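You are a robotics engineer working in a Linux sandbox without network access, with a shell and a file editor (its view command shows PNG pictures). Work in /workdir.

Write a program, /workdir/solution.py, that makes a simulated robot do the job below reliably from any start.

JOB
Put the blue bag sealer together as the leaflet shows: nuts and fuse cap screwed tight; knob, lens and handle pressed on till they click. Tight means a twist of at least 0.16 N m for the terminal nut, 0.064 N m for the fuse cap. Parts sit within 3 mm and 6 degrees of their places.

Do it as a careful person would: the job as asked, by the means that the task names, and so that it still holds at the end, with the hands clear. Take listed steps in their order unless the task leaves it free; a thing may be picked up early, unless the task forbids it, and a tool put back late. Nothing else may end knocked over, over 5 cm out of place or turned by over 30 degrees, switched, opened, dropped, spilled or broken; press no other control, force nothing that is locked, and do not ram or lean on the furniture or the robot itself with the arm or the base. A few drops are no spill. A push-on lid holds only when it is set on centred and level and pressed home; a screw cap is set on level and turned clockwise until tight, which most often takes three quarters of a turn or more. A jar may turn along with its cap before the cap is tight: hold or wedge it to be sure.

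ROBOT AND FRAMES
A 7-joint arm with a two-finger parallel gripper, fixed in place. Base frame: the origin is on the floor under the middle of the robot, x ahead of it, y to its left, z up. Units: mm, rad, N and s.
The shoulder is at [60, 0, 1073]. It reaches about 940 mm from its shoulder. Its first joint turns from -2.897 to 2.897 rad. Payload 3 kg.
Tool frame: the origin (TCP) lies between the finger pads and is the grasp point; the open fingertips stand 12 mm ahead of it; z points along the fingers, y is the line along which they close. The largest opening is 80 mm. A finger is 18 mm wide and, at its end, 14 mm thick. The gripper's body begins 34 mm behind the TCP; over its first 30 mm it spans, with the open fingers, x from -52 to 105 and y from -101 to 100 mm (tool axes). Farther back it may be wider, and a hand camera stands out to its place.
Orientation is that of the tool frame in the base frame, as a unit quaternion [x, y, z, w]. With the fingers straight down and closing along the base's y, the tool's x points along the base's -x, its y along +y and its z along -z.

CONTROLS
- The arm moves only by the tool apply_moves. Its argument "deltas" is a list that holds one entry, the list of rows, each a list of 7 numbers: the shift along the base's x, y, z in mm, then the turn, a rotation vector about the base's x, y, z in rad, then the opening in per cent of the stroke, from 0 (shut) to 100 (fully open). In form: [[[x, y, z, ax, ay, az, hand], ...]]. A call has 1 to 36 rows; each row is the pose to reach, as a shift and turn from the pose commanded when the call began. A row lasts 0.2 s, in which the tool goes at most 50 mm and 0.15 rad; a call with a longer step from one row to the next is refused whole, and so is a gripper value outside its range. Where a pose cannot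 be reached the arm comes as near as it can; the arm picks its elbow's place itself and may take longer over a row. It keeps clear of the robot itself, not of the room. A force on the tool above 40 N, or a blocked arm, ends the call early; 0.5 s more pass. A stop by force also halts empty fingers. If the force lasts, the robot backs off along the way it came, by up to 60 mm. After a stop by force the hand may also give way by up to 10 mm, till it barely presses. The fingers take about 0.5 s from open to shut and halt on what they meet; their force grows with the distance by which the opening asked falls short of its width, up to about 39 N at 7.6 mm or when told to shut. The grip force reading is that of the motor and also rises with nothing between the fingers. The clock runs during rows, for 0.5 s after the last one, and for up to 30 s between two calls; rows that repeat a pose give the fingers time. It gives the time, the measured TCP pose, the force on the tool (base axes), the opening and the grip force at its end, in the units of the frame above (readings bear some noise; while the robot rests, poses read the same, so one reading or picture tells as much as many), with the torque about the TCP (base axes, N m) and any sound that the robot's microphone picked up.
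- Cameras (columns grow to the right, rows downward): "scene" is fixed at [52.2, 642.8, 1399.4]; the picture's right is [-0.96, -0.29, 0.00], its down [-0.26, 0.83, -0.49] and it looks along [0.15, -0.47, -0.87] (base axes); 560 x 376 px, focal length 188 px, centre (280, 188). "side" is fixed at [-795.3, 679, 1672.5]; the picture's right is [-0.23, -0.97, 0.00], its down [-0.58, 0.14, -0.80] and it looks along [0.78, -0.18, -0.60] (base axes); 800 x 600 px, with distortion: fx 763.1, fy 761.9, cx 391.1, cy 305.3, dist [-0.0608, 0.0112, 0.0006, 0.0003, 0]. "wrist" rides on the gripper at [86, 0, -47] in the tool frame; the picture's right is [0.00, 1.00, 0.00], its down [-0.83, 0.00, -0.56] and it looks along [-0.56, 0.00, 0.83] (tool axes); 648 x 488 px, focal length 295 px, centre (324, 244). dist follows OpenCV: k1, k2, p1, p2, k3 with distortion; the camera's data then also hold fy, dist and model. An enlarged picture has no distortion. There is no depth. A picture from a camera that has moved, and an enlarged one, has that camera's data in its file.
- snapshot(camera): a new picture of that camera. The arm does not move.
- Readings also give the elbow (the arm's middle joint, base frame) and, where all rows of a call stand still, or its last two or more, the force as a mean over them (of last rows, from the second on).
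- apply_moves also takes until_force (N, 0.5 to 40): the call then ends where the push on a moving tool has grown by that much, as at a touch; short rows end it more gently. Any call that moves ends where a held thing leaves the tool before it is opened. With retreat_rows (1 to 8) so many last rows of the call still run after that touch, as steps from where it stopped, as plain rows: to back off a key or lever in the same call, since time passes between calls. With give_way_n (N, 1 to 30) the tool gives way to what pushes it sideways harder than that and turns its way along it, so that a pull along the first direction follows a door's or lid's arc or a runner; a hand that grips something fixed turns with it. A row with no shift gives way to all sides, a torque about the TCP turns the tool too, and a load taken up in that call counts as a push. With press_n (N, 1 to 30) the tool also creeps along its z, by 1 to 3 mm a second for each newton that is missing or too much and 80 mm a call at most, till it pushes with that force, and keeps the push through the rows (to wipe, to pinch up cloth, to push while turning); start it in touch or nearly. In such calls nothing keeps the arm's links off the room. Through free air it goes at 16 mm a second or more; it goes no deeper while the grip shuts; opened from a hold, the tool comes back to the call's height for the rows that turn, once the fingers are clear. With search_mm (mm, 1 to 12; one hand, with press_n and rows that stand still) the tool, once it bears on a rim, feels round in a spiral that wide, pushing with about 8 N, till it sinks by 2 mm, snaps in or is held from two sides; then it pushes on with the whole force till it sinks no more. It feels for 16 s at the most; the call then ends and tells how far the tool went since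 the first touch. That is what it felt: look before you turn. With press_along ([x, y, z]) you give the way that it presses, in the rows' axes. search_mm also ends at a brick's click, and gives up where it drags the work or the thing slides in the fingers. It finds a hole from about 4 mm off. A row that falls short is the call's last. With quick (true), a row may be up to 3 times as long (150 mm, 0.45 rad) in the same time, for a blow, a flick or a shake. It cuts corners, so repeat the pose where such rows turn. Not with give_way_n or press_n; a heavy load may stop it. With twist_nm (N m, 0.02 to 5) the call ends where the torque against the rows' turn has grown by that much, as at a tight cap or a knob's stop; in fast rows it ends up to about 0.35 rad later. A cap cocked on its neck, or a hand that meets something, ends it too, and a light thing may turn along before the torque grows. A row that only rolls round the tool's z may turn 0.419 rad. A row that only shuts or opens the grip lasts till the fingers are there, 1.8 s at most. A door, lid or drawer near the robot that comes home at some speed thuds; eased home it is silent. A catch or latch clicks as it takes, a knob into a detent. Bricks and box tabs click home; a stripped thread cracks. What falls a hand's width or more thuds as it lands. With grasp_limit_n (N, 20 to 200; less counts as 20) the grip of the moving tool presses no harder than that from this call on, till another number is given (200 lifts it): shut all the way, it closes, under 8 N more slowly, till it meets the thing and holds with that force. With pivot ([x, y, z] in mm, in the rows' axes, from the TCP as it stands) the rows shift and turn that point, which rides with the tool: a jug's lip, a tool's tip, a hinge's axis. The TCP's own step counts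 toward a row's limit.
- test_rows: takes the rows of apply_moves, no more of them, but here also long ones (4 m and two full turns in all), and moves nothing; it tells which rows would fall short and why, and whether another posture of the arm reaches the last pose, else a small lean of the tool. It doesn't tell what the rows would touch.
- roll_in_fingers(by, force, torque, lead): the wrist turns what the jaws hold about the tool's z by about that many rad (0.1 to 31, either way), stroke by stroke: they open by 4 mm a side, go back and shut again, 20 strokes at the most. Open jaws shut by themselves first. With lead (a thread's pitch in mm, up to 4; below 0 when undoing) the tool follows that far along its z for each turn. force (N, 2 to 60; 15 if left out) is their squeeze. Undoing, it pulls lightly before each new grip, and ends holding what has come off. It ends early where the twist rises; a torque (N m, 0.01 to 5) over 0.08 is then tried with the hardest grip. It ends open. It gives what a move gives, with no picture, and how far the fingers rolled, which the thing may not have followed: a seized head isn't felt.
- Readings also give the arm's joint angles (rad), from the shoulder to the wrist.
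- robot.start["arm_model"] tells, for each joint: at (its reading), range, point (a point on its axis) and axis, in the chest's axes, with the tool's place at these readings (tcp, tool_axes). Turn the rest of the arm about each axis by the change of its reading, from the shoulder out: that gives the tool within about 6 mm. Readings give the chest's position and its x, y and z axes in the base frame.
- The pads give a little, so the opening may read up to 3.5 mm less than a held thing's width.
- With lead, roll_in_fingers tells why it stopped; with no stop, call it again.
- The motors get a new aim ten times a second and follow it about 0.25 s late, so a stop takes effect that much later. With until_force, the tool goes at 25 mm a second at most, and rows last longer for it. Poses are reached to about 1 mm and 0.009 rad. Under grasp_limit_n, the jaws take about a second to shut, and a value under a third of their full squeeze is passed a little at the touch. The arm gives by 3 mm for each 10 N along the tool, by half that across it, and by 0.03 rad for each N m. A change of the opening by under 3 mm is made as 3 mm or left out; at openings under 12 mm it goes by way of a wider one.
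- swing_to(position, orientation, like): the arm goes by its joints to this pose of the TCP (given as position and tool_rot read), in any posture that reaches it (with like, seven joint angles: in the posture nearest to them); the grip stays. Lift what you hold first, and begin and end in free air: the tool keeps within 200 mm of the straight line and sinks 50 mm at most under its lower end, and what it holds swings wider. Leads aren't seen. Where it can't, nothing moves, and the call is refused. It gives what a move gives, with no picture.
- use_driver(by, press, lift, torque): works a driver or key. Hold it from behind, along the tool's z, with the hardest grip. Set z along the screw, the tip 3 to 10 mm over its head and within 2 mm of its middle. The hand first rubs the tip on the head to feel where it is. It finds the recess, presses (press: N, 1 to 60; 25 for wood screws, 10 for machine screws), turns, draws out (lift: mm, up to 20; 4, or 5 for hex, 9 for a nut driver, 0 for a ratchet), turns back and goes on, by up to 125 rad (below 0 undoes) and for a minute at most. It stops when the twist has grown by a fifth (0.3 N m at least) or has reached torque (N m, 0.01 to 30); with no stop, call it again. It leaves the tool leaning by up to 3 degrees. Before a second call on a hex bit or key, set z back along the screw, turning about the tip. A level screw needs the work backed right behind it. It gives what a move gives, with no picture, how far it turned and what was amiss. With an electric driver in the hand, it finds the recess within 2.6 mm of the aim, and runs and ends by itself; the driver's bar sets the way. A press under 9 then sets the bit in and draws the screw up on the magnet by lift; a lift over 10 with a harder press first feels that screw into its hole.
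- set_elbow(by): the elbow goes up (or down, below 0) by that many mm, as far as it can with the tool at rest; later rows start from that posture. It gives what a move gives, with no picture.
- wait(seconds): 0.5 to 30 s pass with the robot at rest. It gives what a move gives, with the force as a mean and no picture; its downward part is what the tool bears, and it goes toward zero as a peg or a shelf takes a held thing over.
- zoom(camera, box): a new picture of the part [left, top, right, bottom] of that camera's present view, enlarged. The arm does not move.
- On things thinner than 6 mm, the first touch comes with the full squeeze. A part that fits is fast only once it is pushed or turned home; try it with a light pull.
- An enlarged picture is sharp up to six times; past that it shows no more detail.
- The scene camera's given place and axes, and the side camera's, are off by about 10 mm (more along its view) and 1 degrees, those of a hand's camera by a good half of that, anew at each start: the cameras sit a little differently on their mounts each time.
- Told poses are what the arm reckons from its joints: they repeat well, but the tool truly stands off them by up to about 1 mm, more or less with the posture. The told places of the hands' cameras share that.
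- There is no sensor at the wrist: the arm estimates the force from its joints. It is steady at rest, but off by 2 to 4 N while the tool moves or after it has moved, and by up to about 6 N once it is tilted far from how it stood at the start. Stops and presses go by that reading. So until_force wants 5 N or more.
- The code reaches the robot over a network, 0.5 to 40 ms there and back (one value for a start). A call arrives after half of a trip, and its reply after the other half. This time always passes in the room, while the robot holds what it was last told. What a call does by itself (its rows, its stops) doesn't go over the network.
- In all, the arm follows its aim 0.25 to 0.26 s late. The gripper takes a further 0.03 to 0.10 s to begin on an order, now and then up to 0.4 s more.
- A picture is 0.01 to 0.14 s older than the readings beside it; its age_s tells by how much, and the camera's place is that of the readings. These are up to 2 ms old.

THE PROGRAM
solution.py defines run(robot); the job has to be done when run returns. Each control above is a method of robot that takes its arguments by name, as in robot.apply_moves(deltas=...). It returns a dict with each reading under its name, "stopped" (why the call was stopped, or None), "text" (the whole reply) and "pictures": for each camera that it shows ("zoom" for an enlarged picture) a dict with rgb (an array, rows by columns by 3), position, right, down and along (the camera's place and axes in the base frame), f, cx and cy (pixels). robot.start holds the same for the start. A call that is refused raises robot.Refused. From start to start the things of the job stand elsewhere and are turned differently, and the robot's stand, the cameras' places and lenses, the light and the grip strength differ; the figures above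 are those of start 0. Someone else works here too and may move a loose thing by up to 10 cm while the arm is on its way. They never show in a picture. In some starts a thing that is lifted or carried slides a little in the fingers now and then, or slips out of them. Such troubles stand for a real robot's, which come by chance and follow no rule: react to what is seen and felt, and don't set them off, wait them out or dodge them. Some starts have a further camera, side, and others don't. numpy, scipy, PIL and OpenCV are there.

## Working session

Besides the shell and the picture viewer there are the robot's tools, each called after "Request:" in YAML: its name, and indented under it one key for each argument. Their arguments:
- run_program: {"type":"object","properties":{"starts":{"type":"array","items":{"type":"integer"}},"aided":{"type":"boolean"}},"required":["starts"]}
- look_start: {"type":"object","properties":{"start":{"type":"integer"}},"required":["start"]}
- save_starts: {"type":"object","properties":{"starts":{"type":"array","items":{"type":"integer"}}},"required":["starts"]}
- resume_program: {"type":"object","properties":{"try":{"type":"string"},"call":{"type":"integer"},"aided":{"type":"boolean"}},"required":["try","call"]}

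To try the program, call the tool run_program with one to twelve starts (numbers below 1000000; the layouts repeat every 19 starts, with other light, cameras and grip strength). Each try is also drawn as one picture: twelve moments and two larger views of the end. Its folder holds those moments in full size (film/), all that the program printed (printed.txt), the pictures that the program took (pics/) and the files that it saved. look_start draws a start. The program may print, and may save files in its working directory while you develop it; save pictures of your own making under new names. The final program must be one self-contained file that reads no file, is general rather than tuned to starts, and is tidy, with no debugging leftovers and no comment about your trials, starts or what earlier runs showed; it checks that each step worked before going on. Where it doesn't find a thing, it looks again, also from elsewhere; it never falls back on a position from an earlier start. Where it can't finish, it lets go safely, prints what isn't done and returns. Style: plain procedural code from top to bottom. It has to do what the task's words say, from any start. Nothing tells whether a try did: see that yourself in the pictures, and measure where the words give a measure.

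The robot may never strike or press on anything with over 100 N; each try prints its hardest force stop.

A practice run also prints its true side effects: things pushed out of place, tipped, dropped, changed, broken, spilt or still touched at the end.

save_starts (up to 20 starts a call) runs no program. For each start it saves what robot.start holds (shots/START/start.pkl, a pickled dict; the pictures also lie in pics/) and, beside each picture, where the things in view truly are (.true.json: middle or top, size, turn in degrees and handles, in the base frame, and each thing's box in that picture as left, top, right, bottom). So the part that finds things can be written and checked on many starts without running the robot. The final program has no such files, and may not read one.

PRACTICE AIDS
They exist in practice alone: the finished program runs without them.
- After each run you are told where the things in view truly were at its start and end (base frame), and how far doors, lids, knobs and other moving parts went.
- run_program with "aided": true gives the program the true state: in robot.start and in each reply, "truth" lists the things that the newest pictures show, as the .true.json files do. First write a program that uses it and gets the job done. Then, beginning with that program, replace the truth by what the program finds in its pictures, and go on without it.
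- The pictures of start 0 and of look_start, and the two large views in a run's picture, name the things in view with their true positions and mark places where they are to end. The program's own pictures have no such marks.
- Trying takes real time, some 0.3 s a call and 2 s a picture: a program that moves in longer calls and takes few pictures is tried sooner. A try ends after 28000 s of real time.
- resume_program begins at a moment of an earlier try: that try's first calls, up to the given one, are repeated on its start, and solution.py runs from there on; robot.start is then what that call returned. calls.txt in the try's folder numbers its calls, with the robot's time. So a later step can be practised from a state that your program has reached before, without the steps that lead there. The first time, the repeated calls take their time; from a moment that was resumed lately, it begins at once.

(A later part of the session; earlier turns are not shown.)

```bash
cd /workdir; cat src/20_edges.py src/30_shapes.py
```

```text
# ---------------------------------------------------------------- outlines of shapes
# A shape is a list of edges ("line", "ring", "flank") and of solids that hide edges ("box", "rod").

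def line(a, b):
    return [("line", np.array(a, float), np.array(b, float))]


def ring(centre, radius, axis=2):
    return [("ring", np.array(centre, float), radius, axis)]


def solid_box(low, high):
    return [("box", np.array(low, float), np.array(high, float))]


def solid_rod(foot, radius, length, axis=2):
    return [("rod", np.array(foot, float), radius, length, axis)]


def flank(foot, radius, length, axis=2):
    foot = np.array(foot, float)
    return [("flank", foot, foot + length * np.eye(3)[axis], radius)]


def rod(foot, radius, length, axis=2, bevel=(0, 0)):
    """A cylinder whose top is bevelled by (width, height)."""
    top = np.array(foot, float) + length * np.eye(3)[axis]
    shape = flank(foot, radius, length - bevel[1], axis) + solid_rod(foot, radius, length - bevel[1], axis)
    shape += ring(foot, radius, axis) + ring(top - bevel[1] * np.eye(3)[axis], radius, axis)
    if bevel[1]:
        shape += ring(top, radius - bevel[0], axis) + solid_rod(foot, radius - bevel[0], length, axis)
    return shape


def block(low, high, fillet=0.0):
    """A box, with sharp or rounded edges."""
    low, high = np.array(low, float) + fillet, np.array(high, float) - fillet
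    shape = [] if fillet else solid_box(low, high)
    for axis in range(3):
        if fillet:
            shape += solid_box(low - fillet * np.eye(3)[axis], high + fillet * np.eye(3)[axis])
        for first in (low, high):
            for second in (low, high):
                a = low.copy()
                a[(axis + 1) % 3], a[(axis + 2) % 3] = first[(axis + 1) % 3], second[(axis + 2) % 3]
                length = high[axis] - low[axis]
                shape += flank(a, fillet, length, axis) if fillet else line(a, a + length * np.eye(3)[axis])
    return shape


def outline(shape, eye, step):
    """Points on the edges as seen from the eye, their directions and the number of their edge."""
    points, ways, owners = [], [], []
    for number, (kind, start, *rest) in enumerate(shape):
        if kind == "ring":
            radius, axis = rest
            count = max(12, int(2 * np.pi * radius / step))
            angle = (np.arange(count) + 0.5) * 2 * np.pi / count
            a, b = np.eye(3)[(axis + 1) % 3], np.eye(3)[(axis + 2) % 3]
            P = start + radius * (np.outer(np.cos(angle), a) + np.outer(np.sin(angle), b))
            D = np.outer(-np.sin(angle), a) + np.outer(np.cos(angle), b)
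        elif kind in ("line", "flank"):
            span = rest[0] - start
            count = int(np.clip(np.linalg.norm(span) / step, 2, 50))
            P = start + np.outer((np.arange(count) + 0.5) / count, span)
            way = unit(span)
            if kind == "flank":
                toward = eye - start - way * ((eye - start) @ way)
                sine = min(rest[1] / np.linalg.norm(toward), 0.99)
                ahead, aside = unit(toward) * sine, np.cross(way, unit(toward)) * np.sqrt(1 - sine ** 2)
                P = np.vstack([P + rest[1] * (ahead + aside), P + rest[1] * (ahead - aside)])
            D = np.tile(way, (len(P), 1))
        else:
            continue
        points.append(P)
        ways.append(D)
        owners.append(np.full(len(P), number))
    return np.vstack(points), np.vstack(ways), np.concatenate(owners)


def surface_points(shape, step=3.0):
    """Points all over the solids of the shape."""
    clouds = []
    for kind, start, *rest in shape:
        if kind not in ("box", "rod"):
            continue
        across = np.arange(3) != rest[2] if kind == "rod" else np.zeros(3, bool)
        low, high = start - rest[0] * across, start + np.where(across, *rest[:2]) if kind == "rod" else rest[0]
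        points = grid_of(*(np.linspace(a, b, 2 + int((b - a) / step)) for a, b in zip(low, high)))
        points = points[((points == low) | (points == high)).any(axis=1)]
        outward = (points - start) * across
        excess = np.maximum(np.linalg.norm(outward, axis=1, keepdims=True) - rest[0], 0)
        clouds.append(points - excess * unit(outward))
    points = np.vstack(clouds)
    return points[np.unique(np.round(points / 2), axis=0, return_index=True)[1]]


def hidden(shape, points, eye, margin):
    """Which points have a solid of the shape, grown by the margin, between them and the eye."""
    rays = eye - points
    rays = np.where(np.abs(rays) < 1e-9, 1e-9, rays)
    covered = np.zeros(len(points), bool)
    for kind, start, *rest in shape:
        if kind == "box":
            a, b = (start - margin - points) / rays, (rest[0] + margin - points) / rays
            near, far = np.minimum(a, b).max(axis=1), np.maximum(a, b).min(axis=1)
        elif kind == "rod":
            radius, length, axis = rest
            across = [(axis + 1) % 3, (axis + 2) % 3]
            offset, ray = (points - start)[:, across], rays[:, across]
            square, mixed = (ray ** 2).sum(axis=1), (offset * ray).sum(axis=1)
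            root = np.sqrt(np.maximum(mixed ** 2 - square * ((offset ** 2).sum(axis=1) - (radius + margin) ** 2), 0))
            a = (start[axis] - margin - points[:, axis]) / rays[:, axis]
            b = (start[axis] + length + margin - points[:, axis]) / rays[:, axis]
            near = np.maximum((-mixed - root) / square, np.minimum(a, b))
            far = np.minimum((-mixed + root) / square, np.maximum(a, b))
        else:
            continue
        covered |= (far > np.maximum(near, 0)) & (near < 1)
    return covered


# ---------------------------------------------------------------- fitting a shape to pictures
# A view holds a picture ("rgb", with "tones" for edges and "colours"), its lens ("f", "centre"), the camera's
# pose ("camera") and the shapes that may stand in the way ("screens": pairs of shape and pose).

def tones_of(rgb):
    red, green, blue = cv2.split(cv2.GaussianBlur(rgb.astype(np.float32), (0, 0), 0.8))
    return cv2.merge([(red + 2 * green + blue) / 4, 0.8 * (red - green), 0.7 * (blue - green)])


def colours_of(rgb):
    red, green, blue = cv2.split(np.log(cv2.GaussianBlur(rgb.astype(np.float32), (0, 0), 1.0) + 4))
    colours = cv2.merge([green, red - green, blue - green])
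    tint = np.linalg.norm(colours[::4, ::4, 1:], axis=2)
    return colours - np.median(colours[::4, ::4][tint <= max(0.3, np.percentile(tint, 10))], axis=0)


def project(view, points):
    local = apply(inverse(view["camera"]), points)
    depth = np.maximum(local[..., 2:], 1.0)
    return local[..., :2] / depth * view["f"] + view["centre"]


def in_picture(view, pixels, border=4):
    height, width = view["rgb"].shape[:2]
    return ((pixels > border) & (pixels < (width - 1 - border, height - 1 - border))).all(axis=-1)


def sample(image, pixels):
    pixels = np.asarray(pixels, np.float32)
    values = cv2.remap(image, pixels.reshape(len(pixels), -1, 2), None, cv2.INTER_LINEAR,
                       borderMode=cv2.BORDER_REPLICATE)
    return values.reshape(pixels.shape[:-1] + image.shape[2:])


def seen_edges(view, shape, T, step, screens=()):
    """The shape's visible edge points (in its own frame), their pixels, and the edges' normals there."""
    eye = view["camera"][:3, 3]
    own_eye = apply(inverse(T), eye)
    points, ways, owners = outline(shape, own_eye, step)
    placed = apply(T, points)
    pixels = project(view, placed)
    along = project(view, apply(T, points + 0.1 * ways)) - pixels
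    scale = view["f"] / np.linalg.norm(placed - eye, axis=1)
    keep = in_picture(view, pixels) & (np.linalg.norm(along, axis=1) > 0.02 * scale)
    keep &= ~hidden(shape, points, own_eye, -0.12)
    for other, place in list(view["screens"]) + list(screens):
        back = inverse(place)
        keep &= ~hidden(other, apply(back, placed), apply(back, eye), 0.0)
    along = unit(along[keep])
    return {"view": view, "points": points[keep], "pixels": pixels[keep], "owners": owners[keep],
            "normals": np.c_[-along[:, 1], along[:, 0]], "scale": scale[keep]}


def contrast_across(edges, reach):
    """The picture's contrast at whole-pixel offsets of -reach to reach across each edge point."""
    normals = edges["normals"][:, None, None, :]
    offsets = np.arange(-reach - 1, reach + 2)[None, :, None, None]
    sideways = np.array([-2.0, -1.0, 0.0, 1.0, 2.0])[None, None, :, None] * normals[..., ::-1] * (1, -1)
    profile = sample(edges["view"]["tones"], edges["pixels"][:, None, None, :] + offsets * normals + sideways)
    profile = profile.mean(axis=2)
    return np.linalg.norm(profile[:, 2:] - profile[:, :-2], axis=2) / 2


def edge_candidates(edges, reach):
    """The three most marked edges across each point: their offsets in pixels and their weights."""
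    contrast = contrast_across(edges, reach + 1)
    before, middle, after = contrast[:, :-2], contrast[:, 1:-1], contrast[:, 2:]
    floor = np.maximum(1.5, 0.2 * middle.max(axis=1, keepdims=True))
    strength = np.where((middle >= before) & (middle > after) & (middle > floor), middle, 0)
    offsets = np.arange(-reach, reach + 1) + 0.5 * (after - before) / np.maximum(2 * middle - before - after, 1e-6)
    best = np.argsort(-strength, axis=1)[:, :3]
    strength = np.take_along_axis(strength, best, axis=1)
    return np.take_along_axis(offsets, best, axis=1), strength ** 2 / (strength ** 2 + 16.0)


def edge_motion(edges, T):
    """Pixels that each edge point moves across its edge per mm and rad of the shape's own motion."""
    motion = []
    for change in np.diag([0.1, 0.1, 0.1, 1e-3, 1e-3, 1e-3]):
        moved = project(edges["view"], apply(T @ pose(change[:3], change[3:]), edges["points"]))
        motion.append(((moved - edges["pixels"]) * edges["normals"]).sum(axis=1) / change.sum())
    return np.array(motion).T


def fit(shape, start, views, freedom, reach=2.0, step=1.5, screens=(), ends=0.0):
    """Moves the shape onto the edges in the views. Freedom is the expected error of the start pose
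    along and about the shape's own axes, reach the distance in mm over which edges attract it.
    Returns the pose and the share of the outline that lies on an edge, in which the edges across
    the shape's x axis count more by the weight "ends"."""
    T, share = start, 0.0
    stiffness = 1 / np.maximum(np.array(freedom, float), 1e-6) ** 2
    for width in np.geomspace(reach, 0.25, 5):
        found = []
        for view in views:
            edges = seen_edges(view, shape, T, step, screens)
            if len(edges["points"]):
                spread = np.maximum(width * edges["scale"], 1.0)
                found.append((*edge_candidates(edges, int(1.5 * np.median(spread)) + 2), edge_motion(edges, T),
                              spread, np.hypot(0.6, 0.15 * edges["scale"])))
        if not found:
            return start, 0.0
        offsets, strength, motion, spread, noise = (np.concatenate(part) for part in zip(*found))
        gone = inverse(start) @ T
        gone, change = np.r_[gone[:3, 3], turn_of(gone)], np.zeros(6)
        for _ in range(6):
            gap = offsets - (motion @ change)[:, None]
            weight = strength * np.exp(-(gap / spread[:, None]) ** 2)
            weight /= (weight.sum(axis=1, keepdims=True) + 0.2) * (4 * noise[:, None] ** 2)
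            change = np.linalg.solve(motion.T @ (motion * weight.sum(axis=1)[:, None]) + np.diag(stiffness),
                                     motion.T @ (weight * offsets).sum(axis=1) - stiffness * gone)
        T = T @ pose(change[:3], change[3:])
        across = motion[:, 0] ** 2 / np.maximum((motion[:, :3] ** 2).sum(axis=1), 1e-9)
        share = float(np.average((strength * (np.abs(gap) < 1.5 * noise[:, None])).max(axis=1), weights=1 + ends * across))
    return T, share


def fit_near_or_far(shape, near, far, view, freedom, screens, step=1.5):
    """Fits the shape from the pose that is expected and from another one, which has to do clearly better."""
    fits = [fit(shape, start, [view], freedom, step=step, screens=screens) for start in (near, far)]
    return fits[1] if fits[1][1] > max(fits[0][1] + 0.08, 0.45) else fits[0]


def edge_field(tones, spread):
    """How clearly edges run, and which way (as a doubled angle), within about so many pixels of each pixel."""
    tones = cv2.GaussianBlur(tones, (0, 0), 0.5 + 0.25 * spread)
    dx, dy = (cv2.Sobel(tones, cv2.CV_32F, *order, scale=(1 + 0.4 * spread) / 8) for order in ((1, 0), (0, 1)))
    xx, yy, xy = (cv2.GaussianBlur(product.sum(axis=2), (0, 0), 0.6 * spread) for product in (dx * dx, dy * dy, dx * dy))
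    return np.dstack([xx - yy, 2 * xy]) / (xx + yy + 12.0)[..., None]


def scan(shape, start, views, span, cell, turns=((0, 0, 0),), screens=(), frame=None):
    """Tries the shape on a grid of shifts up to span, for each of the turns, and returns the best pose.
    Shifts and turns are along and about the frame's axes, or else the shape's own."""
    frame = start if frame is None else frame
    axes = [np.arange(-np.ceil(half / cell), np.ceil(half / cell) + 1) * cell for half in span]
    shifts = grid_of(*axes) @ frame[:3, :3].T
    fields, best = {}, (-np.inf, start)
    for turn in turns:
        T, score = frame @ pose(turn=turn) @ inverse(frame) @ start, np.zeros(len(shifts))
        for number, view in enumerate(views):
            edges = seen_edges(view, shape, T, 1.5, screens)
            if len(edges["points"]) < 8:
                continue
            if number not in fields:
                fields[number] = edge_field(view["tones"], max(1.0, 0.6 * cell * np.median(edges["scale"])))
            some = slice(None, None, 1 + len(edges["points"]) // 250)
            across, along = edges["normals"][some].T
            pixels = project(view, apply(T, edges["points"][some])[:, None] + shifts)
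            field = sample(fields[number], pixels) * in_picture(view, pixels)[..., None]
            score += (field[..., 0].T @ (across ** 2 - along ** 2) + field[..., 1].T @ (2 * across * along)) / len(across)
        if score.max() > best[0]:
            best = (score.max(), pose(shifts[score.argmax()]) @ T)
    return best[1]

# ---------------------------------------------------------------- the sealer's parts
# The case's frame: x from the hinge to the free end, y from the controls to the back, z up from the counter.
# Every part has its origin in the middle of its underside; the hinge pin in the middle of its head.

STROKE = 80.0
DECK = 60.0
STRIP_Y = 12.0
STUD_X = (-75.0, 145.0)
STRIP_X = 35.0
RAIL_Y = (STRIP_Y + 21.5, STRIP_Y - 21.5)
CONTROL_Y = -36.0
FUSE_X, TIMER_X, LAMP_X = -60.0, 35.0, 115.0
HINGE_X, HINGE_Z = -138.0, 96.0
TAB_X = 109.8
RIM = 13.0


def case_shape():
    shape = block((-165, -52.5, 5), (165, 52.5, DECK + 0.2), 4.2)
    for x in STUD_X:
        shape += rod((x, STRIP_Y, DECK), 2.8, 20, bevel=(0.8, 0.8))
    for x in (STRIP_X - 60, STRIP_X + 60):
        for y in RAIL_Y:
            shape += rod((x, y, DECK), 1.95, 12.1, bevel=(0.8, 0.8))
    shape += rod((FUSE_X, CONTROL_Y, DECK + 0.2), 7.5, 18) + ring((FUSE_X, CONTROL_Y, DECK + 18.2), 4.5)
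    shape += ring((TIMER_X, CONTROL_Y, DECK + 2.2), 7) + rod((TIMER_X, CONTROL_Y, DECK + 2.2), 2.9, 10.9, bevel=(0.8, 0.8))
    shape += ring((LAMP_X, CONTROL_Y, DECK + 1.1), 9.1) + rod((LAMP_X, CONTROL_Y, DECK + 1.1), 4, 8.8, bevel=(1, 1))
    for y in (STRIP_Y - 22.7, STRIP_Y + 18.9):
        shape += block((HINGE_X - 19.9, y, DECK + 0.2), (HINGE_X + 19.9, y + 3.8, 110))
        shape += ring((HINGE_X, y, HINGE_Z), 3.75, 1)
    return shape + solid_box((HINGE_X - 18, STRIP_Y - 19, DECK), (HINGE_X + 18, STRIP_Y + 19, 82))


def drilled_strip(length, width, height, pitch, bore):
    return (block((-length / 2, -width / 2, 0), (length / 2, width / 2, height))
            + ring((-pitch / 2, 0, height), bore / 2) + ring((pitch / 2, 0, height), bore / 2))


def element_shape():
    shape = block((-102, -3, 0), (102, 3, 1))
    for x in (-110, 110):
        shape += block((x - 8, -8, 0), (x + 8, 8, 1)) + ring((x, 0, 1), 3.5)
    return shape


def arm_shape():
    return (block((-149.8, -17.9, 0), (-126.2, 17.9, 35)) + block((-126.2, -18, 15), (150, 18, 35), 2.3)
            + ring((HINGE_X, -17.9, 25), 3.6, 1) + ring((HINGE_X, 17.9, 25), 3.6, 1)
            + block((TAB_X - 12, -6, 35), (TAB_X + 12, 6, 42.7)) + solid_box((-57, -5.5, 0), (126, 5.5, 15)))


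def pin_shape():
    return ring((0, -7.5, 0), 6.5, 1) + rod((0, -5.2, 0), 8, 12.7, 1) + rod((0, 7.5, 0), 3, 56, 1, bevel=(1.6, 3.7))


def tray_shape(half_length):
    shape = solid_box((-half_length, -115, 3), (half_length, 115, 4))
    for side in (-1, 1):
        shape += line((side * (half_length - 0.4), -105, RIM), (side * (half_length - 0.4), 105, RIM))
        shape += line((10 - half_length, side * 114.8, RIM), (half_length - 10, side * 114.8, RIM))
        shape += solid_box((side * (half_length - 1.5) - 1.5, -115, 4), (side * (half_length - 1.5) + 1.5, 115, RIM))
        shape += solid_box((-half_length, side * 113.5 - 1.5, 4), (half_length, side * 113.5 + 1.5, RIM))
    return shape


SHAPES = {
    "case": case_shape(),
    "bar": drilled_strip(240, 22, 8, 220, 7.2),
    "element": element_shape(),
    "nut": rod((0, 0, 3), 11.55, 10) + ring((0, 0, 13), 3.3) + rod((0, 0, 0), 7, 3) + ring((0, 0, 0), 3.3),
    "cover": block((-95, -14.2, 0), (95, 14.2, 9.7)),
    "rail": drilled_strip(159.8, 13, 9, 120, 5.6),
    "fuse": rod((0, 0, 0), 3.1, 32, bevel=(0.5, 0.5)) + ring((0, 0, 26.3), 3.1) + ring((0, 0, 5.7), 3.1),
    "cap": rod((0, 0, 0), 11.65, 26.9, bevel=(1.15, 2.5)) + ring((0, 0, 0), 8.2),
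    "knob": rod((0, 0, 0), 12.5, 17, bevel=(1.5, 5)) + ring((0, 0, 0), 3.4),
    "lens": rod((0, 0, 0), 8.5, 13.2, bevel=(1.0, 3.5)) + solid_rod((0, 0, 0), 5, 14.8) + ring((0, 0, 0), 4.4),
    "arm": arm_shape(),
    "pin": pin_shape(),
    "handle": block((-36.1, -23, 0), (36.1, 23, 14.2)) + block((-36.1, -23.2, 9), (36.1, 23.2, 19.4), 5),
    "tray": tray_shape(105),
    "rack": tray_shape(140) + solid_box((-54, -100, 4), (-46, 100, 12)) + solid_box((46, -100, 4), (54, 100, 12)),
    "stand": block((-9.7, -9.7, 0), (9.7, 9.7, 12.5), 0.8),
}

BODIES = {name: surface_points(shape) for name, shape in SHAPES.items()}
MIDDLES = {name: (body.min(axis=0) + body.max(axis=0)) / 2 for name, body in BODIES.items()}
REVERSIBLE = ("bar", "element", "rail", "fuse")
LONG = ("bar", "element", "cover", "rail", "arm")

# The turn about its upright after which a thing looks the same; 0 for round things.
PERIODS = {"case": 2 * np.pi, "arm": 2 * np.pi, "pin": 2 * np.pi, "stand": np.pi / 2,
           "bar": np.pi, "element": np.pi, "cover": np.pi, "rail": np.pi, "handle": np.pi,
           "tray": np.pi, "rack": np.pi, "nut": 0, "fuse": 0, "cap": 0, "knob": 0, "lens": 0}

# Colours against the picture's grey, as the middle and spread of log green, log red/green and log blue/green.
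COLOURS = {
    "blue": ((0.1, -0.35, 0.35), (0.8, 0.2, 0.17)),
    "pale": ((0.8, 0.0, 0.03), (0.5, 0.13, 0.17)),
    "steel": ((0.5, 0.0, 0.03), (0.9, 0.13, 0.17)),
    "grey": ((0.2, -0.03, 0.05), (0.5, 0.12, 0.12)),
    "black": ((-0.7, -0.03, 0.06), (0.5, 0.14, 0.14)),
    "tan": ((0.4, 0.24, -0.32), (0.7, 0.12, 0.14)),
    "copper": ((-0.2, 0.5, -0.48), (0.9, 0.16, 0.2)),
    "brass": ((0.2, 0.25, -1.0), (0.9, 0.18, 0.35)),
    "red": ((-0.8, 1.4, 0.0), (0.9, 0.5, 0.35)),
}

# What a thing shows from above: colour, height, and patches (x, y, half length, half width, corner radius).
FACES = {
    "case": ("blue", DECK, [(0, 0, 165, 52, 4)]),
    "bar": ("pale", 8, [(0, 0, 120, 11, 1)]),
    "element": ("copper", 1, [(-110, 0, 8, 8, 1), (110, 0, 8, 8, 1)]),
    "nut": ("brass", 13, [(0, 0, 11.5, 11.5, 11.5)]),
    "cover": ("tan", 9.7, [(0, 0, 95, 14, 1)]),
    "rail": ("pale", 9, [(0, 0, 80, 6.5, 1)]),
    "fuse": ("steel", 32, [(0, 0, 3.1, 3.1, 3.1)]),
    "cap": ("black", 26, [(0, 0, 11.5, 11.5, 11.5)]),
    "knob": ("pale", 16, [(0, 0, 12, 12, 12)]),
    "lens": ("red", 11, [(0, 0, 8.5, 8.5, 8.5)]),
    "arm": ("blue", 35, [(0, 0, 150, 18, 2)]),
    "pin": ("black", 0, [(0, 0, 8, 7.5, 2)]),
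    "handle": ("black", 16, [(0, 0, 36, 23, 2)]),
    "tray": ("grey", RIM, [(0, 0, 104.6, 114.8, 12)]),
    "rack": ("grey", RIM, [(0, 0, 139.6, 114.8, 12)]),
    "stand": ("tan", 12.5, [(0, 0, 9.7, 9.7, 1)]),
}


def pad_edges(width):
    shape = []
    for side in (-1, 1):
        inner, rear, joint, outer = (side * (width / 2 + depth) for depth in (1.5, 8.4, 9.33, 14.15))
        shape += line((9, joint, -5), (9, joint, 6)) + line((9, inner, -5.86), (9, joint, -5.86))
        shape += line((9, inner, 9.47), (9, outer, 9.47))
        shape += line((8, rear, -5.86), (-8, rear, -5.67)) + line((-9, inner, -5.67), (-9, rear, -5.67))
    return shape


def finger_shape(width):
    shape = []
    for side in (-1, 1):
        for inner, outer, half, back, front in ((0.3, 14.5, 9.8, -7, 11.5), (5, 20, 11, -20, -6), (10, 30, 12, -45, -16)):
            y = sorted((side * (width / 2 + inner), side * (width / 2 + outer)))
            shape += solid_box((-half, y[0], back), (half, y[1], front))
    return shape


def free_of_fingers(view):
    """A mask of the picture that leaves the fingers out."""
    mask = np.full(view["rgb"].shape[:2], 255, np.uint8)
    fingers, tool = view["screens"][0]
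    for _, low, high in fingers:
        corners = grid_of(*np.c_[low - 2, high + 2])
        cv2.fillConvexPoly(mask, cv2.convexHull(project(view, apply(tool, corners)).astype(np.int32)), 0)
    return mask
```

```bash
cd /workdir; cat src/36_hunting.py src/34_finding.py; cat dev/common.py; cat dev/skip.py
```

```text
# ---------------------------------------------------------------- finding a part that may lie any way up

MAP_CELL = 3.0
MAP_LOW, MAP_HIGH = np.array([-800.0, -450.0]), np.array([800.0, 350.0])

# How high and how far back a part can lie, in the case's frame.
HIGHEST, FARTHEST = 125.0, 150.0

# The ways a part can come to rest: its turn, and after how many half turns about the vertical it looks the same.
FLAT, ON_SIDE, ON_BACK, ON_END = (0, 0, 0), (np.pi / 2, 0, 0), (np.pi, 0, 0), (0, np.pi / 2, 0)
ROUND_RESTS = [(FLAT, 0), (ON_END, 2), (ON_BACK, 0)]
RESTS = {
    "bar": [(FLAT, 1), (ON_SIDE, 1)], "rail": [(FLAT, 1), (ON_SIDE, 1)], "element": [(FLAT, 1)],
    "cover": [(FLAT, 1), (ON_SIDE, 2), (ON_BACK, 1)], "fuse": [(FLAT, 0), (ON_END, 1)],
    "nut": ROUND_RESTS, "cap": ROUND_RESTS, "knob": ROUND_RESTS, "lens": ROUND_RESTS,
    "arm": [(FLAT, 2), (ON_SIDE, 2), ((-np.pi / 2, 0, 0), 2)], "pin": [((0, 0, -np.pi / 2), 2), (ON_SIDE, 0)],
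    "handle": [(FLAT, 1), (ON_SIDE, 2), (ON_BACK, 1), (ON_END, 2)],
}


def height_map(points, radius):
    """The greatest height of the points (in the case's frame) within the radius of each cell."""
    points = points[((points[:, :2] > MAP_LOW) & (points[:, :2] < MAP_HIGH)).all(axis=1)]
    columns, rows = np.round((points[:, :2] - MAP_LOW) / MAP_CELL).astype(int).T
    heights = np.zeros(((MAP_HIGH - MAP_LOW) / MAP_CELL).astype(int)[::-1] + 2, np.float32)
    np.maximum.at(heights, (rows, columns), points[:, 2])
    size = 2 * max(1, round(radius / MAP_CELL)) + 1
    return cv2.dilate(heights, cv2.getStructuringElement(cv2.MORPH_ELLIPSE, (size, size)))


def height_at(heights, spots):
    return sample(heights, np.round((spots - MAP_LOW) / MAP_CELL))


def resting_poses(name, rest, yaw, spots, heights):
    """The part's poses with its middle over each of the spots, as it lies on the two highest things under it."""
    body = apply(pose(turn=rest), BODIES[name] - MIDDLES[name])
    half = body[:, 0].max()
    stations = np.linspace(4 - half, half - 4, 2 * int(np.ceil(half / 10))) * (half > 15)
    underside = [body[np.abs(body[:, 0] - station) < 5 + 10 * (half < 15), 2].min() for station in stations]
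    needed = height_at(heights, spots[:, None] + np.outer(stations, (np.cos(yaw), np.sin(yaw)))) - underside
    left, right = grid_of(*np.split(np.arange(len(stations)), 2)).T
    slopes = (needed[:, right] - needed[:, left]) / np.maximum(stations[right] - stations[left], 1)
    levels = needed[:, left] - slopes * stations[left]
    slope = np.take_along_axis(slopes, levels.argmax(axis=1)[:, None], axis=1)
    poses = np.tile(np.eye(4), (len(spots), 1, 1))
    pitched = Rotation.from_rotvec(-np.arctan(slope) * (0, 1, 0)).as_matrix()
    poses[:, :3, :3] = level_pose((0, 0, 0), yaw)[:3, :3] @ pitched @ pose(turn=rest)[:3, :3]
    poses[:, :3, 3] = np.c_[spots, levels.max(axis=1)] - poses[:, :3, :3] @ MIDDLES[name]
    return poses


def rough_scores(name, poses, views, fields, inner):
    """How well each of many like poses has edges where the part has its outline, and its colour inside."""
    edges, colour, weight = 0.0, 0.0, 0.5
    for view, (field, likely) in zip(views, fields):
        eye = apply(inverse(poses[len(poses) // 2]), view["camera"][:3, 3])
        points, ways, _ = outline(SHAPES[name], eye, 3.0)
        shown = np.flatnonzero(~hidden(SHAPES[name], points, eye, -0.12))
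        shown = shown[np.linspace(0, len(shown) - 1, min(len(shown), 40)).astype(int)]
        local = (inverse(view["camera"]) @ poses).astype(np.float32).transpose(1, 0, 2).reshape(-1, 4)
        points = np.c_[np.vstack([points[shown], inner]), np.ones(len(shown) + len(inner))]
        x, y, z = (local @ np.float32(points.T)).reshape(4, len(poses), -1)[:3]
        dx, dy, dz = (local[:, :3] @ np.float32(ways[shown].T)).reshape(4, len(poses), -1)[:3]
        x, y, count = x / np.maximum(z, 1), y / np.maximum(z, 1), len(shown)
        dx, dy = dx - x[:, :count] * dz, dy - y[:, :count] * dz
        columns, rows = (np.float32(view["f"]) * ray + np.float32(centre) for ray, centre in zip((x, y), view["centre"]))
        found = cv2.remap(field, columns[:, :count], rows[:, :count], cv2.INTER_NEAREST)
        along = (found[..., 0] * (dy * dy - dx * dx) - 2 * found[..., 1] * dx * dy) / (dx * dx + dy * dy + 1e-3)
        edges, weight = edges + along.mean(axis=1), weight + found[..., 2].mean(axis=1)
        colour = colour + cv2.remap(likely, columns[:, count:], rows[:, count:], cv2.INTER_NEAREST).mean(axis=1)
    return edges / weight * np.clip(colour / weight / 0.3, 0.1, 1.0)


def likely_rests(name, views, frame, points, centre, radius):
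    """The resting poses round the centre (in the frame) that suit the views best, each of them different."""
    cell, inner, found, fields = 4.0 if name in LONG else 2.5, inner_points(name, 12), [], []
    for view in views:
        scale = view["f"] / np.linalg.norm(view["camera"][:3, 3] - apply(frame, (*centre, 0)))
        field = np.dstack([edge_field(view["tones"], max(1.0, 0.6 * cell * scale)), np.ones_like(view["free"])])
        free = np.float32(view["free"] > 0)
        fields.append((np.float32(field) * free[..., None], likeness(view["colours"], name) * free))
    for rest, period in RESTS[name]:
        half, width, _ = apply(pose(turn=rest), BODIES[name] - MIDDLES[name]).max(axis=0)
        heights = height_map(apply(inverse(frame), points), 3 if name in ("element", "pin") else min(half, width) - 4)
        along, across = (step * np.arange(-(radius // step), radius // step + 1) for step in (max(cell, half / 12), cell))
        grid = grid_of(along, across)
        grid = grid[np.hypot(*grid.T) <= radius]
        for yaw in np.arange(0, period * np.pi + 1e-6, min(0.3, cell / half)):
            poses = resting_poses(name, rest, yaw, centre + grid @ level_pose((0, 0, 0), -yaw)[:2, :2], heights)
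            poses = frame @ poses[(poses[:, 1, 3] < FARTHEST) & (poses[:, 2, 3] < HIGHEST) & (np.abs(poses[:, 2, 0]) < 0.5 + abs(rest[1]))]
            scores = rough_scores(name, poses, views, fields, inner) if len(poses) else np.zeros(0)
            found += [(scores[best], poses[best], rest) for best in np.argsort(-scores)[:3 if period else 30]]
    chosen = []
    for _, T, rest in sorted(found, key=lambda candidate: -candidate[0]):
        middle = apply(T, MIDDLES[name])
        alike = [other for other, its_rest in chosen if its_rest == rest
                 and np.linalg.norm(apply(other, MIDDLES[name]) - middle) < (25 if name in LONG else 8)]
        if all((T[:3, :3] * other[:3, :3]).sum() < 2.9 for other in alike) and len(alike) < 3 and len(chosen) < 16:
            chosen.append((T, rest))
    return [T for T, _ in chosen]


def overlap_share(name, T, others):
    """How much of the part would lie inside the other things (pairs of shape and pose)."""
    inside = np.zeros(1, bool)
    for shape, place in others:
        points = apply(inverse(place) @ T, inner_points(name, 60))
        inside = inside | hidden(shape, points, points + 1e-3, -0.3)
    return inside.mean()


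def settle(name, guess, views, screens):
    """Like pin_down, for a part that may be propped up on something."""
    T, sure = pin_down(name, guess, views, (4, 4, 4), 0.04 if name in LONG else 0.15, screens)
    pitch, roll = (0.03, 0.2) if name in LONG else (0.25, 0.25)
    tilts = grid_of(roll * np.arange(-2, 3), pitch * np.arange(-2, 3), [0])
    frame = level_pose(apply(T, MIDDLES[name]), yaw_of(guess) if abs(guess[2, 0]) < 0.9 else 0)
    propped = scan(SHAPES[name], T, views, (4, 4, 6), 2.0, tilts, screens, frame)
    propped, better = pin_down(name, propped, views, (0, 0, 0), 0.0, screens)
    return (propped, better - 0.06) if better - 0.06 > sure else (T, sure)


def hunt(name, views, frame, points, others, centre, radius, doubts=()):
    """The best pose for the part round the centre, lying on the points and clear of the others; and how sure that is."""
    found = []
    for guess in likely_rests(name, views, frame, points, centre, radius):
        found.append(pin_down(name, guess, views, (4, 4, 4), 0.04 if name in LONG else 0.15, others))

    def merit(candidate):
        T, sure = candidate
        sure -= sum(doubt for place, doubt in doubts if np.linalg.norm(T[:2, 3] - place[:2]) < 12)
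        return T, sure - overlap_share(name, T, others)

    found = sorted(map(merit, found), key=lambda candidate: -candidate[1])[:4]
    found += [merit(settle(name, T, views, others)) for T, _ in found]
    return max(found, key=lambda candidate: candidate[1], default=(frame, 0.0))


# ---------------------------------------------------------------- finding a thing in pictures

PLAN_CELL = 1.5


def likeness(colours, name):
    middle, spread = COLOURS[FACES[name][0]]
    return np.exp(-0.5 * (((colours - np.float32(middle)) / np.float32(spread)) ** 2).sum(axis=-1))


def face_mask(name, turn):
    """The thing's top face drawn on a grid of plan cells round its origin, and that grid."""
    patches = FACES[name][2]
    reach = int(max(np.hypot(abs(x) + a, abs(y) + b) for x, y, a, b, _ in patches) / PLAN_CELL) + 3
    grid = np.dstack(np.meshgrid(*[np.arange(-reach, reach + 1) * PLAN_CELL] * 2))
    turned = grid @ level_pose((0, 0, 0), turn)[:2, :2]
    outside = [np.linalg.norm(np.maximum(np.abs(turned - (x, y)) - (a - corner, b - corner), 0), axis=2) - corner
               for x, y, a, b, corner in patches]
    return np.clip(0.5 - np.min(outside, axis=0) / PLAN_CELL, 0, 1).astype(np.float32), grid


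def face_size(name):
    return max(np.hypot(abs(x) + a, abs(y) + b) for x, y, a, b, _ in FACES[name][2])


def likely_poses(name, views, frame, area, turn_range, count):
    """Level poses on the frame's x-y plane where both the colour and the outline of the top face show."""
    total, weight = 0.0, 1e-3
    for view in views:
        plans = [plan_view(view, frame @ pose((0, 0, FACES[name][1])), *area, PLAN_CELL, layer)
                 for layer in ("colours", "tones")]
        shown = plans[0][1][..., None].astype(np.float32)
        total = total + shown * np.dstack([likeness(plans[0][0], name), edge_field(plans[1][0], 1.2)])
        weight = weight + shown
    layers = cv2.split(total / weight)
    step = min(0.3, 6.0 / face_size(name))
    limit = min(turn_range, PERIODS[name] / 2, np.pi / 2) if name != "pin" else 0.0
    turns = np.linspace(-limit, limit, 2 * int(np.ceil(limit / step)) + 1)
    scores = []
    for turn in turns:
        mask = face_mask(name, turn)[0]
        dy, dx = np.gradient(cv2.GaussianBlur(mask, (0, 0), 0.7))
        rim = (dx ** 2 + dy ** 2).sum()
        colour, straight, slanted = (cv2.filter2D(layer, -1, kernel, borderType=cv2.BORDER_CONSTANT) for layer, kernel
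                                     in zip(layers, (mask / mask.sum(), (dx ** 2 - dy ** 2) / rim, 2 * dx * dy / rim)))
        scores.append(colour * np.maximum(straight + slanted, 0))
    best, chosen, poses = np.max(scores, axis=0), np.argmax(scores, axis=0), []
    for _ in range(count):
        _, score, _, (column, row) = cv2.minMaxLoc(best)
        if score < 0.01:
            break
        poses.append(frame @ level_pose((*(area[0] + PLAN_CELL * np.array([column, row])), 0), turns[chosen[row, column]]))
        cv2.circle(best, (column, row), int(12 / PLAN_CELL), 0, -1)
    return poses


def inner_points(name, count):
    """About so many points inside the thing, where it has its colour."""
    mask, grid = face_mask(name, 0.0)
    points = grid[mask > 0.99]
    points = points[np.random.default_rng(0).permutation(len(points))[:count]]
    return np.c_[points, np.full(len(points), 0.7 * FACES[name][1])]


def colour_share(name, T, views):
    """How well the thing has its colour, in the view that shows this best."""
    points, shares = apply(T, inner_points(name, 300)), [0.0]
    for view in views:
        pixels = project(view, points)
        shown = in_picture(view, pixels) & (sample(view["free"], pixels) > 254)
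        if shown.mean() > 0.25:
            shares.append(float(likeness(sample(view["colours"], pixels[shown]), name).mean()))
    return max(shares)


def facing(views, T, count):
    """The views that have the thing nearest to their middle."""
    def off_axis(view):
        local = apply(inverse(view["camera"]), T[:3, 3])
        return np.arctan2(np.linalg.norm(local[:2]), local[2])
    return sorted(views, key=off_axis)[:count]


def flipped(name, T):
    return T @ pose(2 * MIDDLES[name], (np.pi, 0, 0))


def righted(name, T):
    """The same pose, told with the thing's upright as near to the vertical as its symmetry allows."""
    if name in REVERSIBLE and T[2, 2] < -0.3:
        T = flipped(name, T)
    if name == "pin":
        return T @ pose(turn=(0, np.arctan2(T[2, 0], T[2, 2]), 0))
    if not PERIODS[name] and abs(T[2, 2]) < 0.999:
        return T @ pose(turn=(0, 0, np.arctan2(T[2, 1], T[2, 0])))
    return T


def telling_turns(name):
    """For each of the thing's axes, whether a turn about it shows."""
    return np.array([True, name != "pin", PERIODS[name] > 0])


def pin_down(name, guess, views, span=(6, 6, 4), turn_range=0.03, screens=()):
    """The pose of a thing that lies near the guess, and how sure that is (0 to 1).
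    One view tells little about height, and the trays' rims tell nothing; there it is left as it is."""
    plumb, rise = np.abs(guess[2, :3]), len(views) > 1 and name not in ("tray", "rack")
    slack = np.where(plumb > 0.9, 0.03, 0.001) if plumb.max() > 0.9998 else np.full(3, 0.05)
    count = int(np.ceil(turn_range * np.abs(BODIES[name]).max() / 3)) * telling_turns(name)[plumb.argmax()]
    turns = np.outer(np.arange(-count, count + 1) * turn_range / max(count, 1), UP)
    frame = level_pose(guess[:3, 3], yaw_of(guess))
    T = scan(SHAPES[name], guess, views, np.multiply(span, (1, 1, rise)), 2.0, turns, screens, frame)
    T, share = fit(SHAPES[name], T, views, (*np.where(plumb > 0.9, 3 * rise, 3), *slack * telling_turns(name)),
                   screens=screens, ends=6.0 if name in LONG else 0.0)
    return righted(name, T), share * min(1.0, colour_share(name, T, views) / 0.2)


def find(name, views, frame, area, turn_range, doubts=()):
    """The best pose for the thing on the frame's x-y plane, and how sure that is.
    Each doubt is a place and the amount by which a find there counts less."""
    best = (None, 0.0)
    for guess in likely_poses(name, views, frame, area, turn_range, 5 + len(doubts) // 2):
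        if name == "pin":
            found = [pin_down(name, guess, facing(views, guess, 3), (4, 4, 4), turn_range)]
        else:
            flips = (0, np.pi) if PERIODS[name] > np.pi else (0,)
            found = [pin_down(name, guess @ pose(turn=(0, 0, flip)), facing(views, guess, 3),
                              turn_range=min(0.15, 3 / face_size(name))) for flip in flips]
        for T, sure in found:
            sure -= sum(doubt for place, doubt in doubts if np.linalg.norm(T[:2, 3] - place[:2]) < 12)
            best = (T, sure) if sure > best[1] else best
    return best


# ======== DEV ========
import pickle,time,os,sys,traceback,re
np.set_printoptions(suppress=True,linewidth=200,precision=1)
NAME={'blue sealer case':'case','insulating bar':'bar','heating element':'element','clamp rail':'rail','strip cover':'cover','ceramic fuse':'fuse','blue pressure arm':'arm','hinge pin':'pin','terminal nut':'nut','fuse cap':'cap','timer knob':'knob','lamp lens':'lens','arm handle':'handle','knob tray':'tray'}
DEV=dict(n=0,views=[],fits=[],job=None,truth=None,log=open('dev.txt','w'),base=0,t0=time.time())
def say(*a,**k): print(*a,file=DEV['log'],flush=True,**k)
class Spy:
    def __init__(s,r): s.r=r; s.start=r.start; s.Refused=r.Refused
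    def __getattr__(s,k):
        f=getattr(s.r,k)
        def g(**a):
            o=f(**a); DEV['n']+=1
            if DEV['n']>1400 or time.time()-DEV['t0']>DEV.get('limit',2400): raise RuntimeError('dev guard')
            if o.get('truth') is not None: DEV['truth']=o['truth']
            if k not in('snapshot','zoom'):
                opt={x:y for x,y in a.items() if x!='deltas'}
                txt=[l for l in o['text'].split('\n') if not l.split(':')[0].strip() in('t','position','tool_rot','wrist_force','ft_torque','width','finger_force','joint angles','elbow','mean force','chest position','chest axes',"joints allow a turn about the tool's z of",'truth','','stops so far')]
                if k!='apply_moves' or o['stopped'] or txt or DEV.get('all'):
                    j=DEV['job']; p=apply(inverse(j['case']),o['position']) if j and j.get('case') is not None and 'position' in o else ''
                    t=' '.join(txt).replace("the force on the tool changed by as much as was asked; the commanded pose now lies on the row's line, as far along as the tool got",'touch')
                    say('  #%d'%DEV['n'],k[:5],opt,p,'F',o.get('wrist_force'),'w',o.get('width'),'|',t[:420])
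            return o
        return g
_take=take_view
def take_view(job):
    v=_take(job); v['n']=DEV['n']; DEV['last']=v
    w={k:x for k,x in v.items() if k not in('tones','colours','free','rgb')}; w['rgb']=cv2.imencode('.jpg',v['rgb'],[1,95,cv2.IMWRITE_JPEG_SAMPLING_FACTOR,cv2.IMWRITE_JPEG_SAMPLING_FACTOR_444])[1].tobytes(); w['truth']=DEV['truth']; DEV['views'].append(w)
    return v
_fit=fit
def fit(shape,start,views,*a,**k):
    T,q=_fit(shape,start,views,*a,**k)
    nm=[n for n in SHAPES if SHAPES[n] is shape]
    DEV['fits'].append((nm[0] if nm else '?',T,q,[v['n'] for v in views],[([n for n in SHAPES if SHAPES[n] is s][0],P) for s,P in k.get('screens',())],sys._getframe(3 if sys._getframe(1).f_code.co_name=='<listcomp>' else 1).f_code.co_name))
    return T,q
def rel(T,ref):
    if T is None or ref is None: return 'None'
    D=inverse(ref)@T; return '%s %s'%(D[:3,3],(turn_of(D)*1000).round(0).astype(int))
def shares(k): return ' '.join('%.2f'%f[2] for f in DEV['fits'][k:])
def truth(job,*names):
    tr=DEV['truth']
    if tr is None: return
    for t in tr:
        if NAME.get(t['name']) in names:
            say('   TRUE',t['name'],apply(inverse(job['case']),t['centre']),'yaw',round(t['yaw']-np.degrees(yaw_of(job['case']))),'tilt',t['tilt'],np.array(t['foot_top_z'])-702)
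def save_state(job,tag):
    if not os.path.exists('overview.pkl'): pickle.dump([{k:x for k,x in v.items() if k not in('tones','colours','free')} for v in job['overview']],open('overview.pkl','wb'))
    pickle.dump({k:v for k,v in job.items() if k not in('robot','reading','overview')},open('state_%s.pkl'%tag,'wb')); say('== state',tag,'after call',DEV['n'],'t',job['reading']['t'],'real',int(time.time()-DEV['t0']))
def dump():
    pickle.dump(dict(views=DEV['views'],fits=DEV['fits'],job={k:v for k,v in DEV['job'].items() if k not in('robot','reading','overview')}),open('log.pkl','wb'))
def resume(robot,path,call=0):
    robot=Spy(robot); job=pickle.load(open('/workdir/runs/'+path,'rb')); job.update(robot=robot,reading=robot.start); DEV['job']=job; DEV['n']=call
    job['overview']=pickle.load(open('/workdir/runs/'+path.split('/')[0]+'/overview.pkl','rb'))
    for v in job['overview']: v.update(tones=tones_of(v['rgb']),colours=colours_of(v['rgb']))
    set_mount(job['overview'],job['mount']); return job
def wrapf(name,before=None,after=None):
    f=globals()[name]
    def g(job,*a,**k):
        c=before(job,*a) if before else None
        k0=len(DEV['fits']); r=f(job,*a,**k)
        if after: after(job,r,c,k0,*a)
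        return r
    globals()[name]=g
wrapf('see_held',lambda j,*a:j['held'].copy(),lambda j,r,c,k,p,v:say('   held#%d'%v['n'],r,shares(k),rel(j['held'],c),'w',j['reading']['width']))
wrapf('see_case',lambda j,*a:j['case'].copy(),lambda j,r,c,k,v,*a:say('   case#%d'%v['n'],r,shares(k),rel(j['case'],c)))
wrapf('look_closely',lambda j,p,v:p['pose'].copy(),lambda j,r,c,k,p,v:say('   look#%d'%v[-1]['n'],r,shares(k),rel(p['pose'],c),'at',rel(p['pose'],j['case'])))
wrapf('grip_part',None,lambda j,r,c,k,p:say('  grip',r,'w',j['reading']['width'],'force',j['reading']['finger_force'],'at',rel(tool_pose(j),j['case']).split(']')[0],'heading %.2f'%wrap(heading_of(tool_pose(j))-yaw_of(j['case'])),'wrist %.2f'%wrist_angle(tool_pose(j))))
wrapf('inspect',None,lambda j,r,c,k,p:(say('  INSPECT',p['name'],r,shares(k),rel(p['pose'],j['case']@p['seat'])),truth(j,p['name'])))
wrapf('see_at_seat',None,lambda j,r,c,k,p:say('   seat#%d'%DEV['n'],None if r is None else round(r,1),shares(k),rel(p['pose'],j['case']@p['seat'])))
def grip_text(j,p,r):
    h=p['pose']@r['hand']; o=min(80,r['width']+ROOM)
    return '%s %s cost %.0f lean/roll %.2f %.2f pitch %.2f head %.2f swing %.1f gap %.1f low %.1f'%(r['hand'][:3,3],'direct' if r['direct'] else '!! REGRASP',r['cost'],np.arctan2(r['held'][0,2],-r['held'][2,2]),np.arcsin((r['held']@r['hand'])[2,1]),np.arcsin(h[2,0]),wrap(heading_of(h)-yaw_of(j['case'])),r['swing'],clearance(h,o,obstacles(j,p),r['width']-4),lowest_point(h,o)-j['case'][2,3])
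wrapf('choose_grip',lambda j,p:time.time(),lambda j,r,c,k,p:say('   choice',grip_text(j,p,r),'%.1fs'%(time.time()-c)))
wrapf('hunt_round',lambda j,*a:time.time(),lambda j,r,c,k,p,v,s,rad:say('   hunt',[x['n'] for x in v],s,int(rad),'-> %.2f'%r[1],rel(r[0],j['case']),'slant %.2f'%slant_of(p['name'],r[0][2,:3]),'%.1fs'%(time.time()-c)))
wrapf('set_down',None,lambda j,r,c,k,p:say('  !! SET_DOWN at',apply(inverse(j['case']),tool_pose(j)[:3,3]),'hand z',tool_pose(j)[2,:3].round(2).tolist(),'slant %.2f'%slant_of(p['name'],(tool_pose(j)@j['held'])[2,:3]),'low %.1f'%(apply(tool_pose(j)@j['held'],BODIES[p['name']])[:,2].min()-j['case'][2,3])))
wrapf('transport',lambda j,p,t:time.time(),lambda j,r,c,k,p,t:say('   transport',r,apply(inverse(j['case']),tool_pose(j)[:3,3]),'%.1fs'%(time.time()-c)))
wrapf('set_on',None,lambda j,r,c,k,p:say('  set_on',r,off_seat(j,p,tool_pose(j)@j['held'])))
wrapf('look_for',lambda j,p:say('  !! LOOK_FOR',p['label']),lambda j,r,c,k,p:(say('  found',rel(p['pose'],j['case'])),truth(j,p['name'])))
wrapf('look_for_case',lambda j:say('  !! LOOK_FOR_CASE'))
wrapf('spot_loose_things',None,lambda j,r,c,k,v:say('  spotted',[(t['name'],None if t['pose'] is None else (*apply(inverse(j['case']),t['pose'][:3,3]).round().astype(int).tolist(),round(float(wrap(yaw_of(t['pose'])-yaw_of(j['case']))),2))) for t in j['things'] if not t['done']]))
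wrapf('fit_part',lambda j,p:(save_state(j,str([q is p for q in j['parts']].index(True))),say('##',p['label'])))
_new=new_job
def new_job(robot):
    DEV['job']=_new(Spy(robot)); return DEV['job']
_run=run
def run(robot):
    try: _run(robot)
    except Exception: say(traceback.format_exc()); raise
    finally: dump()

def run(robot):
    job=new_job(robot); groups=[0,0,0,0,0,0,0,1,1,2,3,4,4,4]; dead=set()
    try:
        survey(job)
        for g,part in zip(groups,job['parts']):
            if g in dead: continue
            try: fit_part(job,part)
            except Trouble as t:
                say('TROUBLE',t); print('TROUBLE',t); dead.add(g)
                if job['held'] is not None: give_up_hold(job,part)
        clear_away(job); say('END',[p['label'] for p in job['parts'] if not p['done']],'real',int(time.time()-DEV['t0']))
    except Exception: say(traceback.format_exc())
    finally: dump()
```

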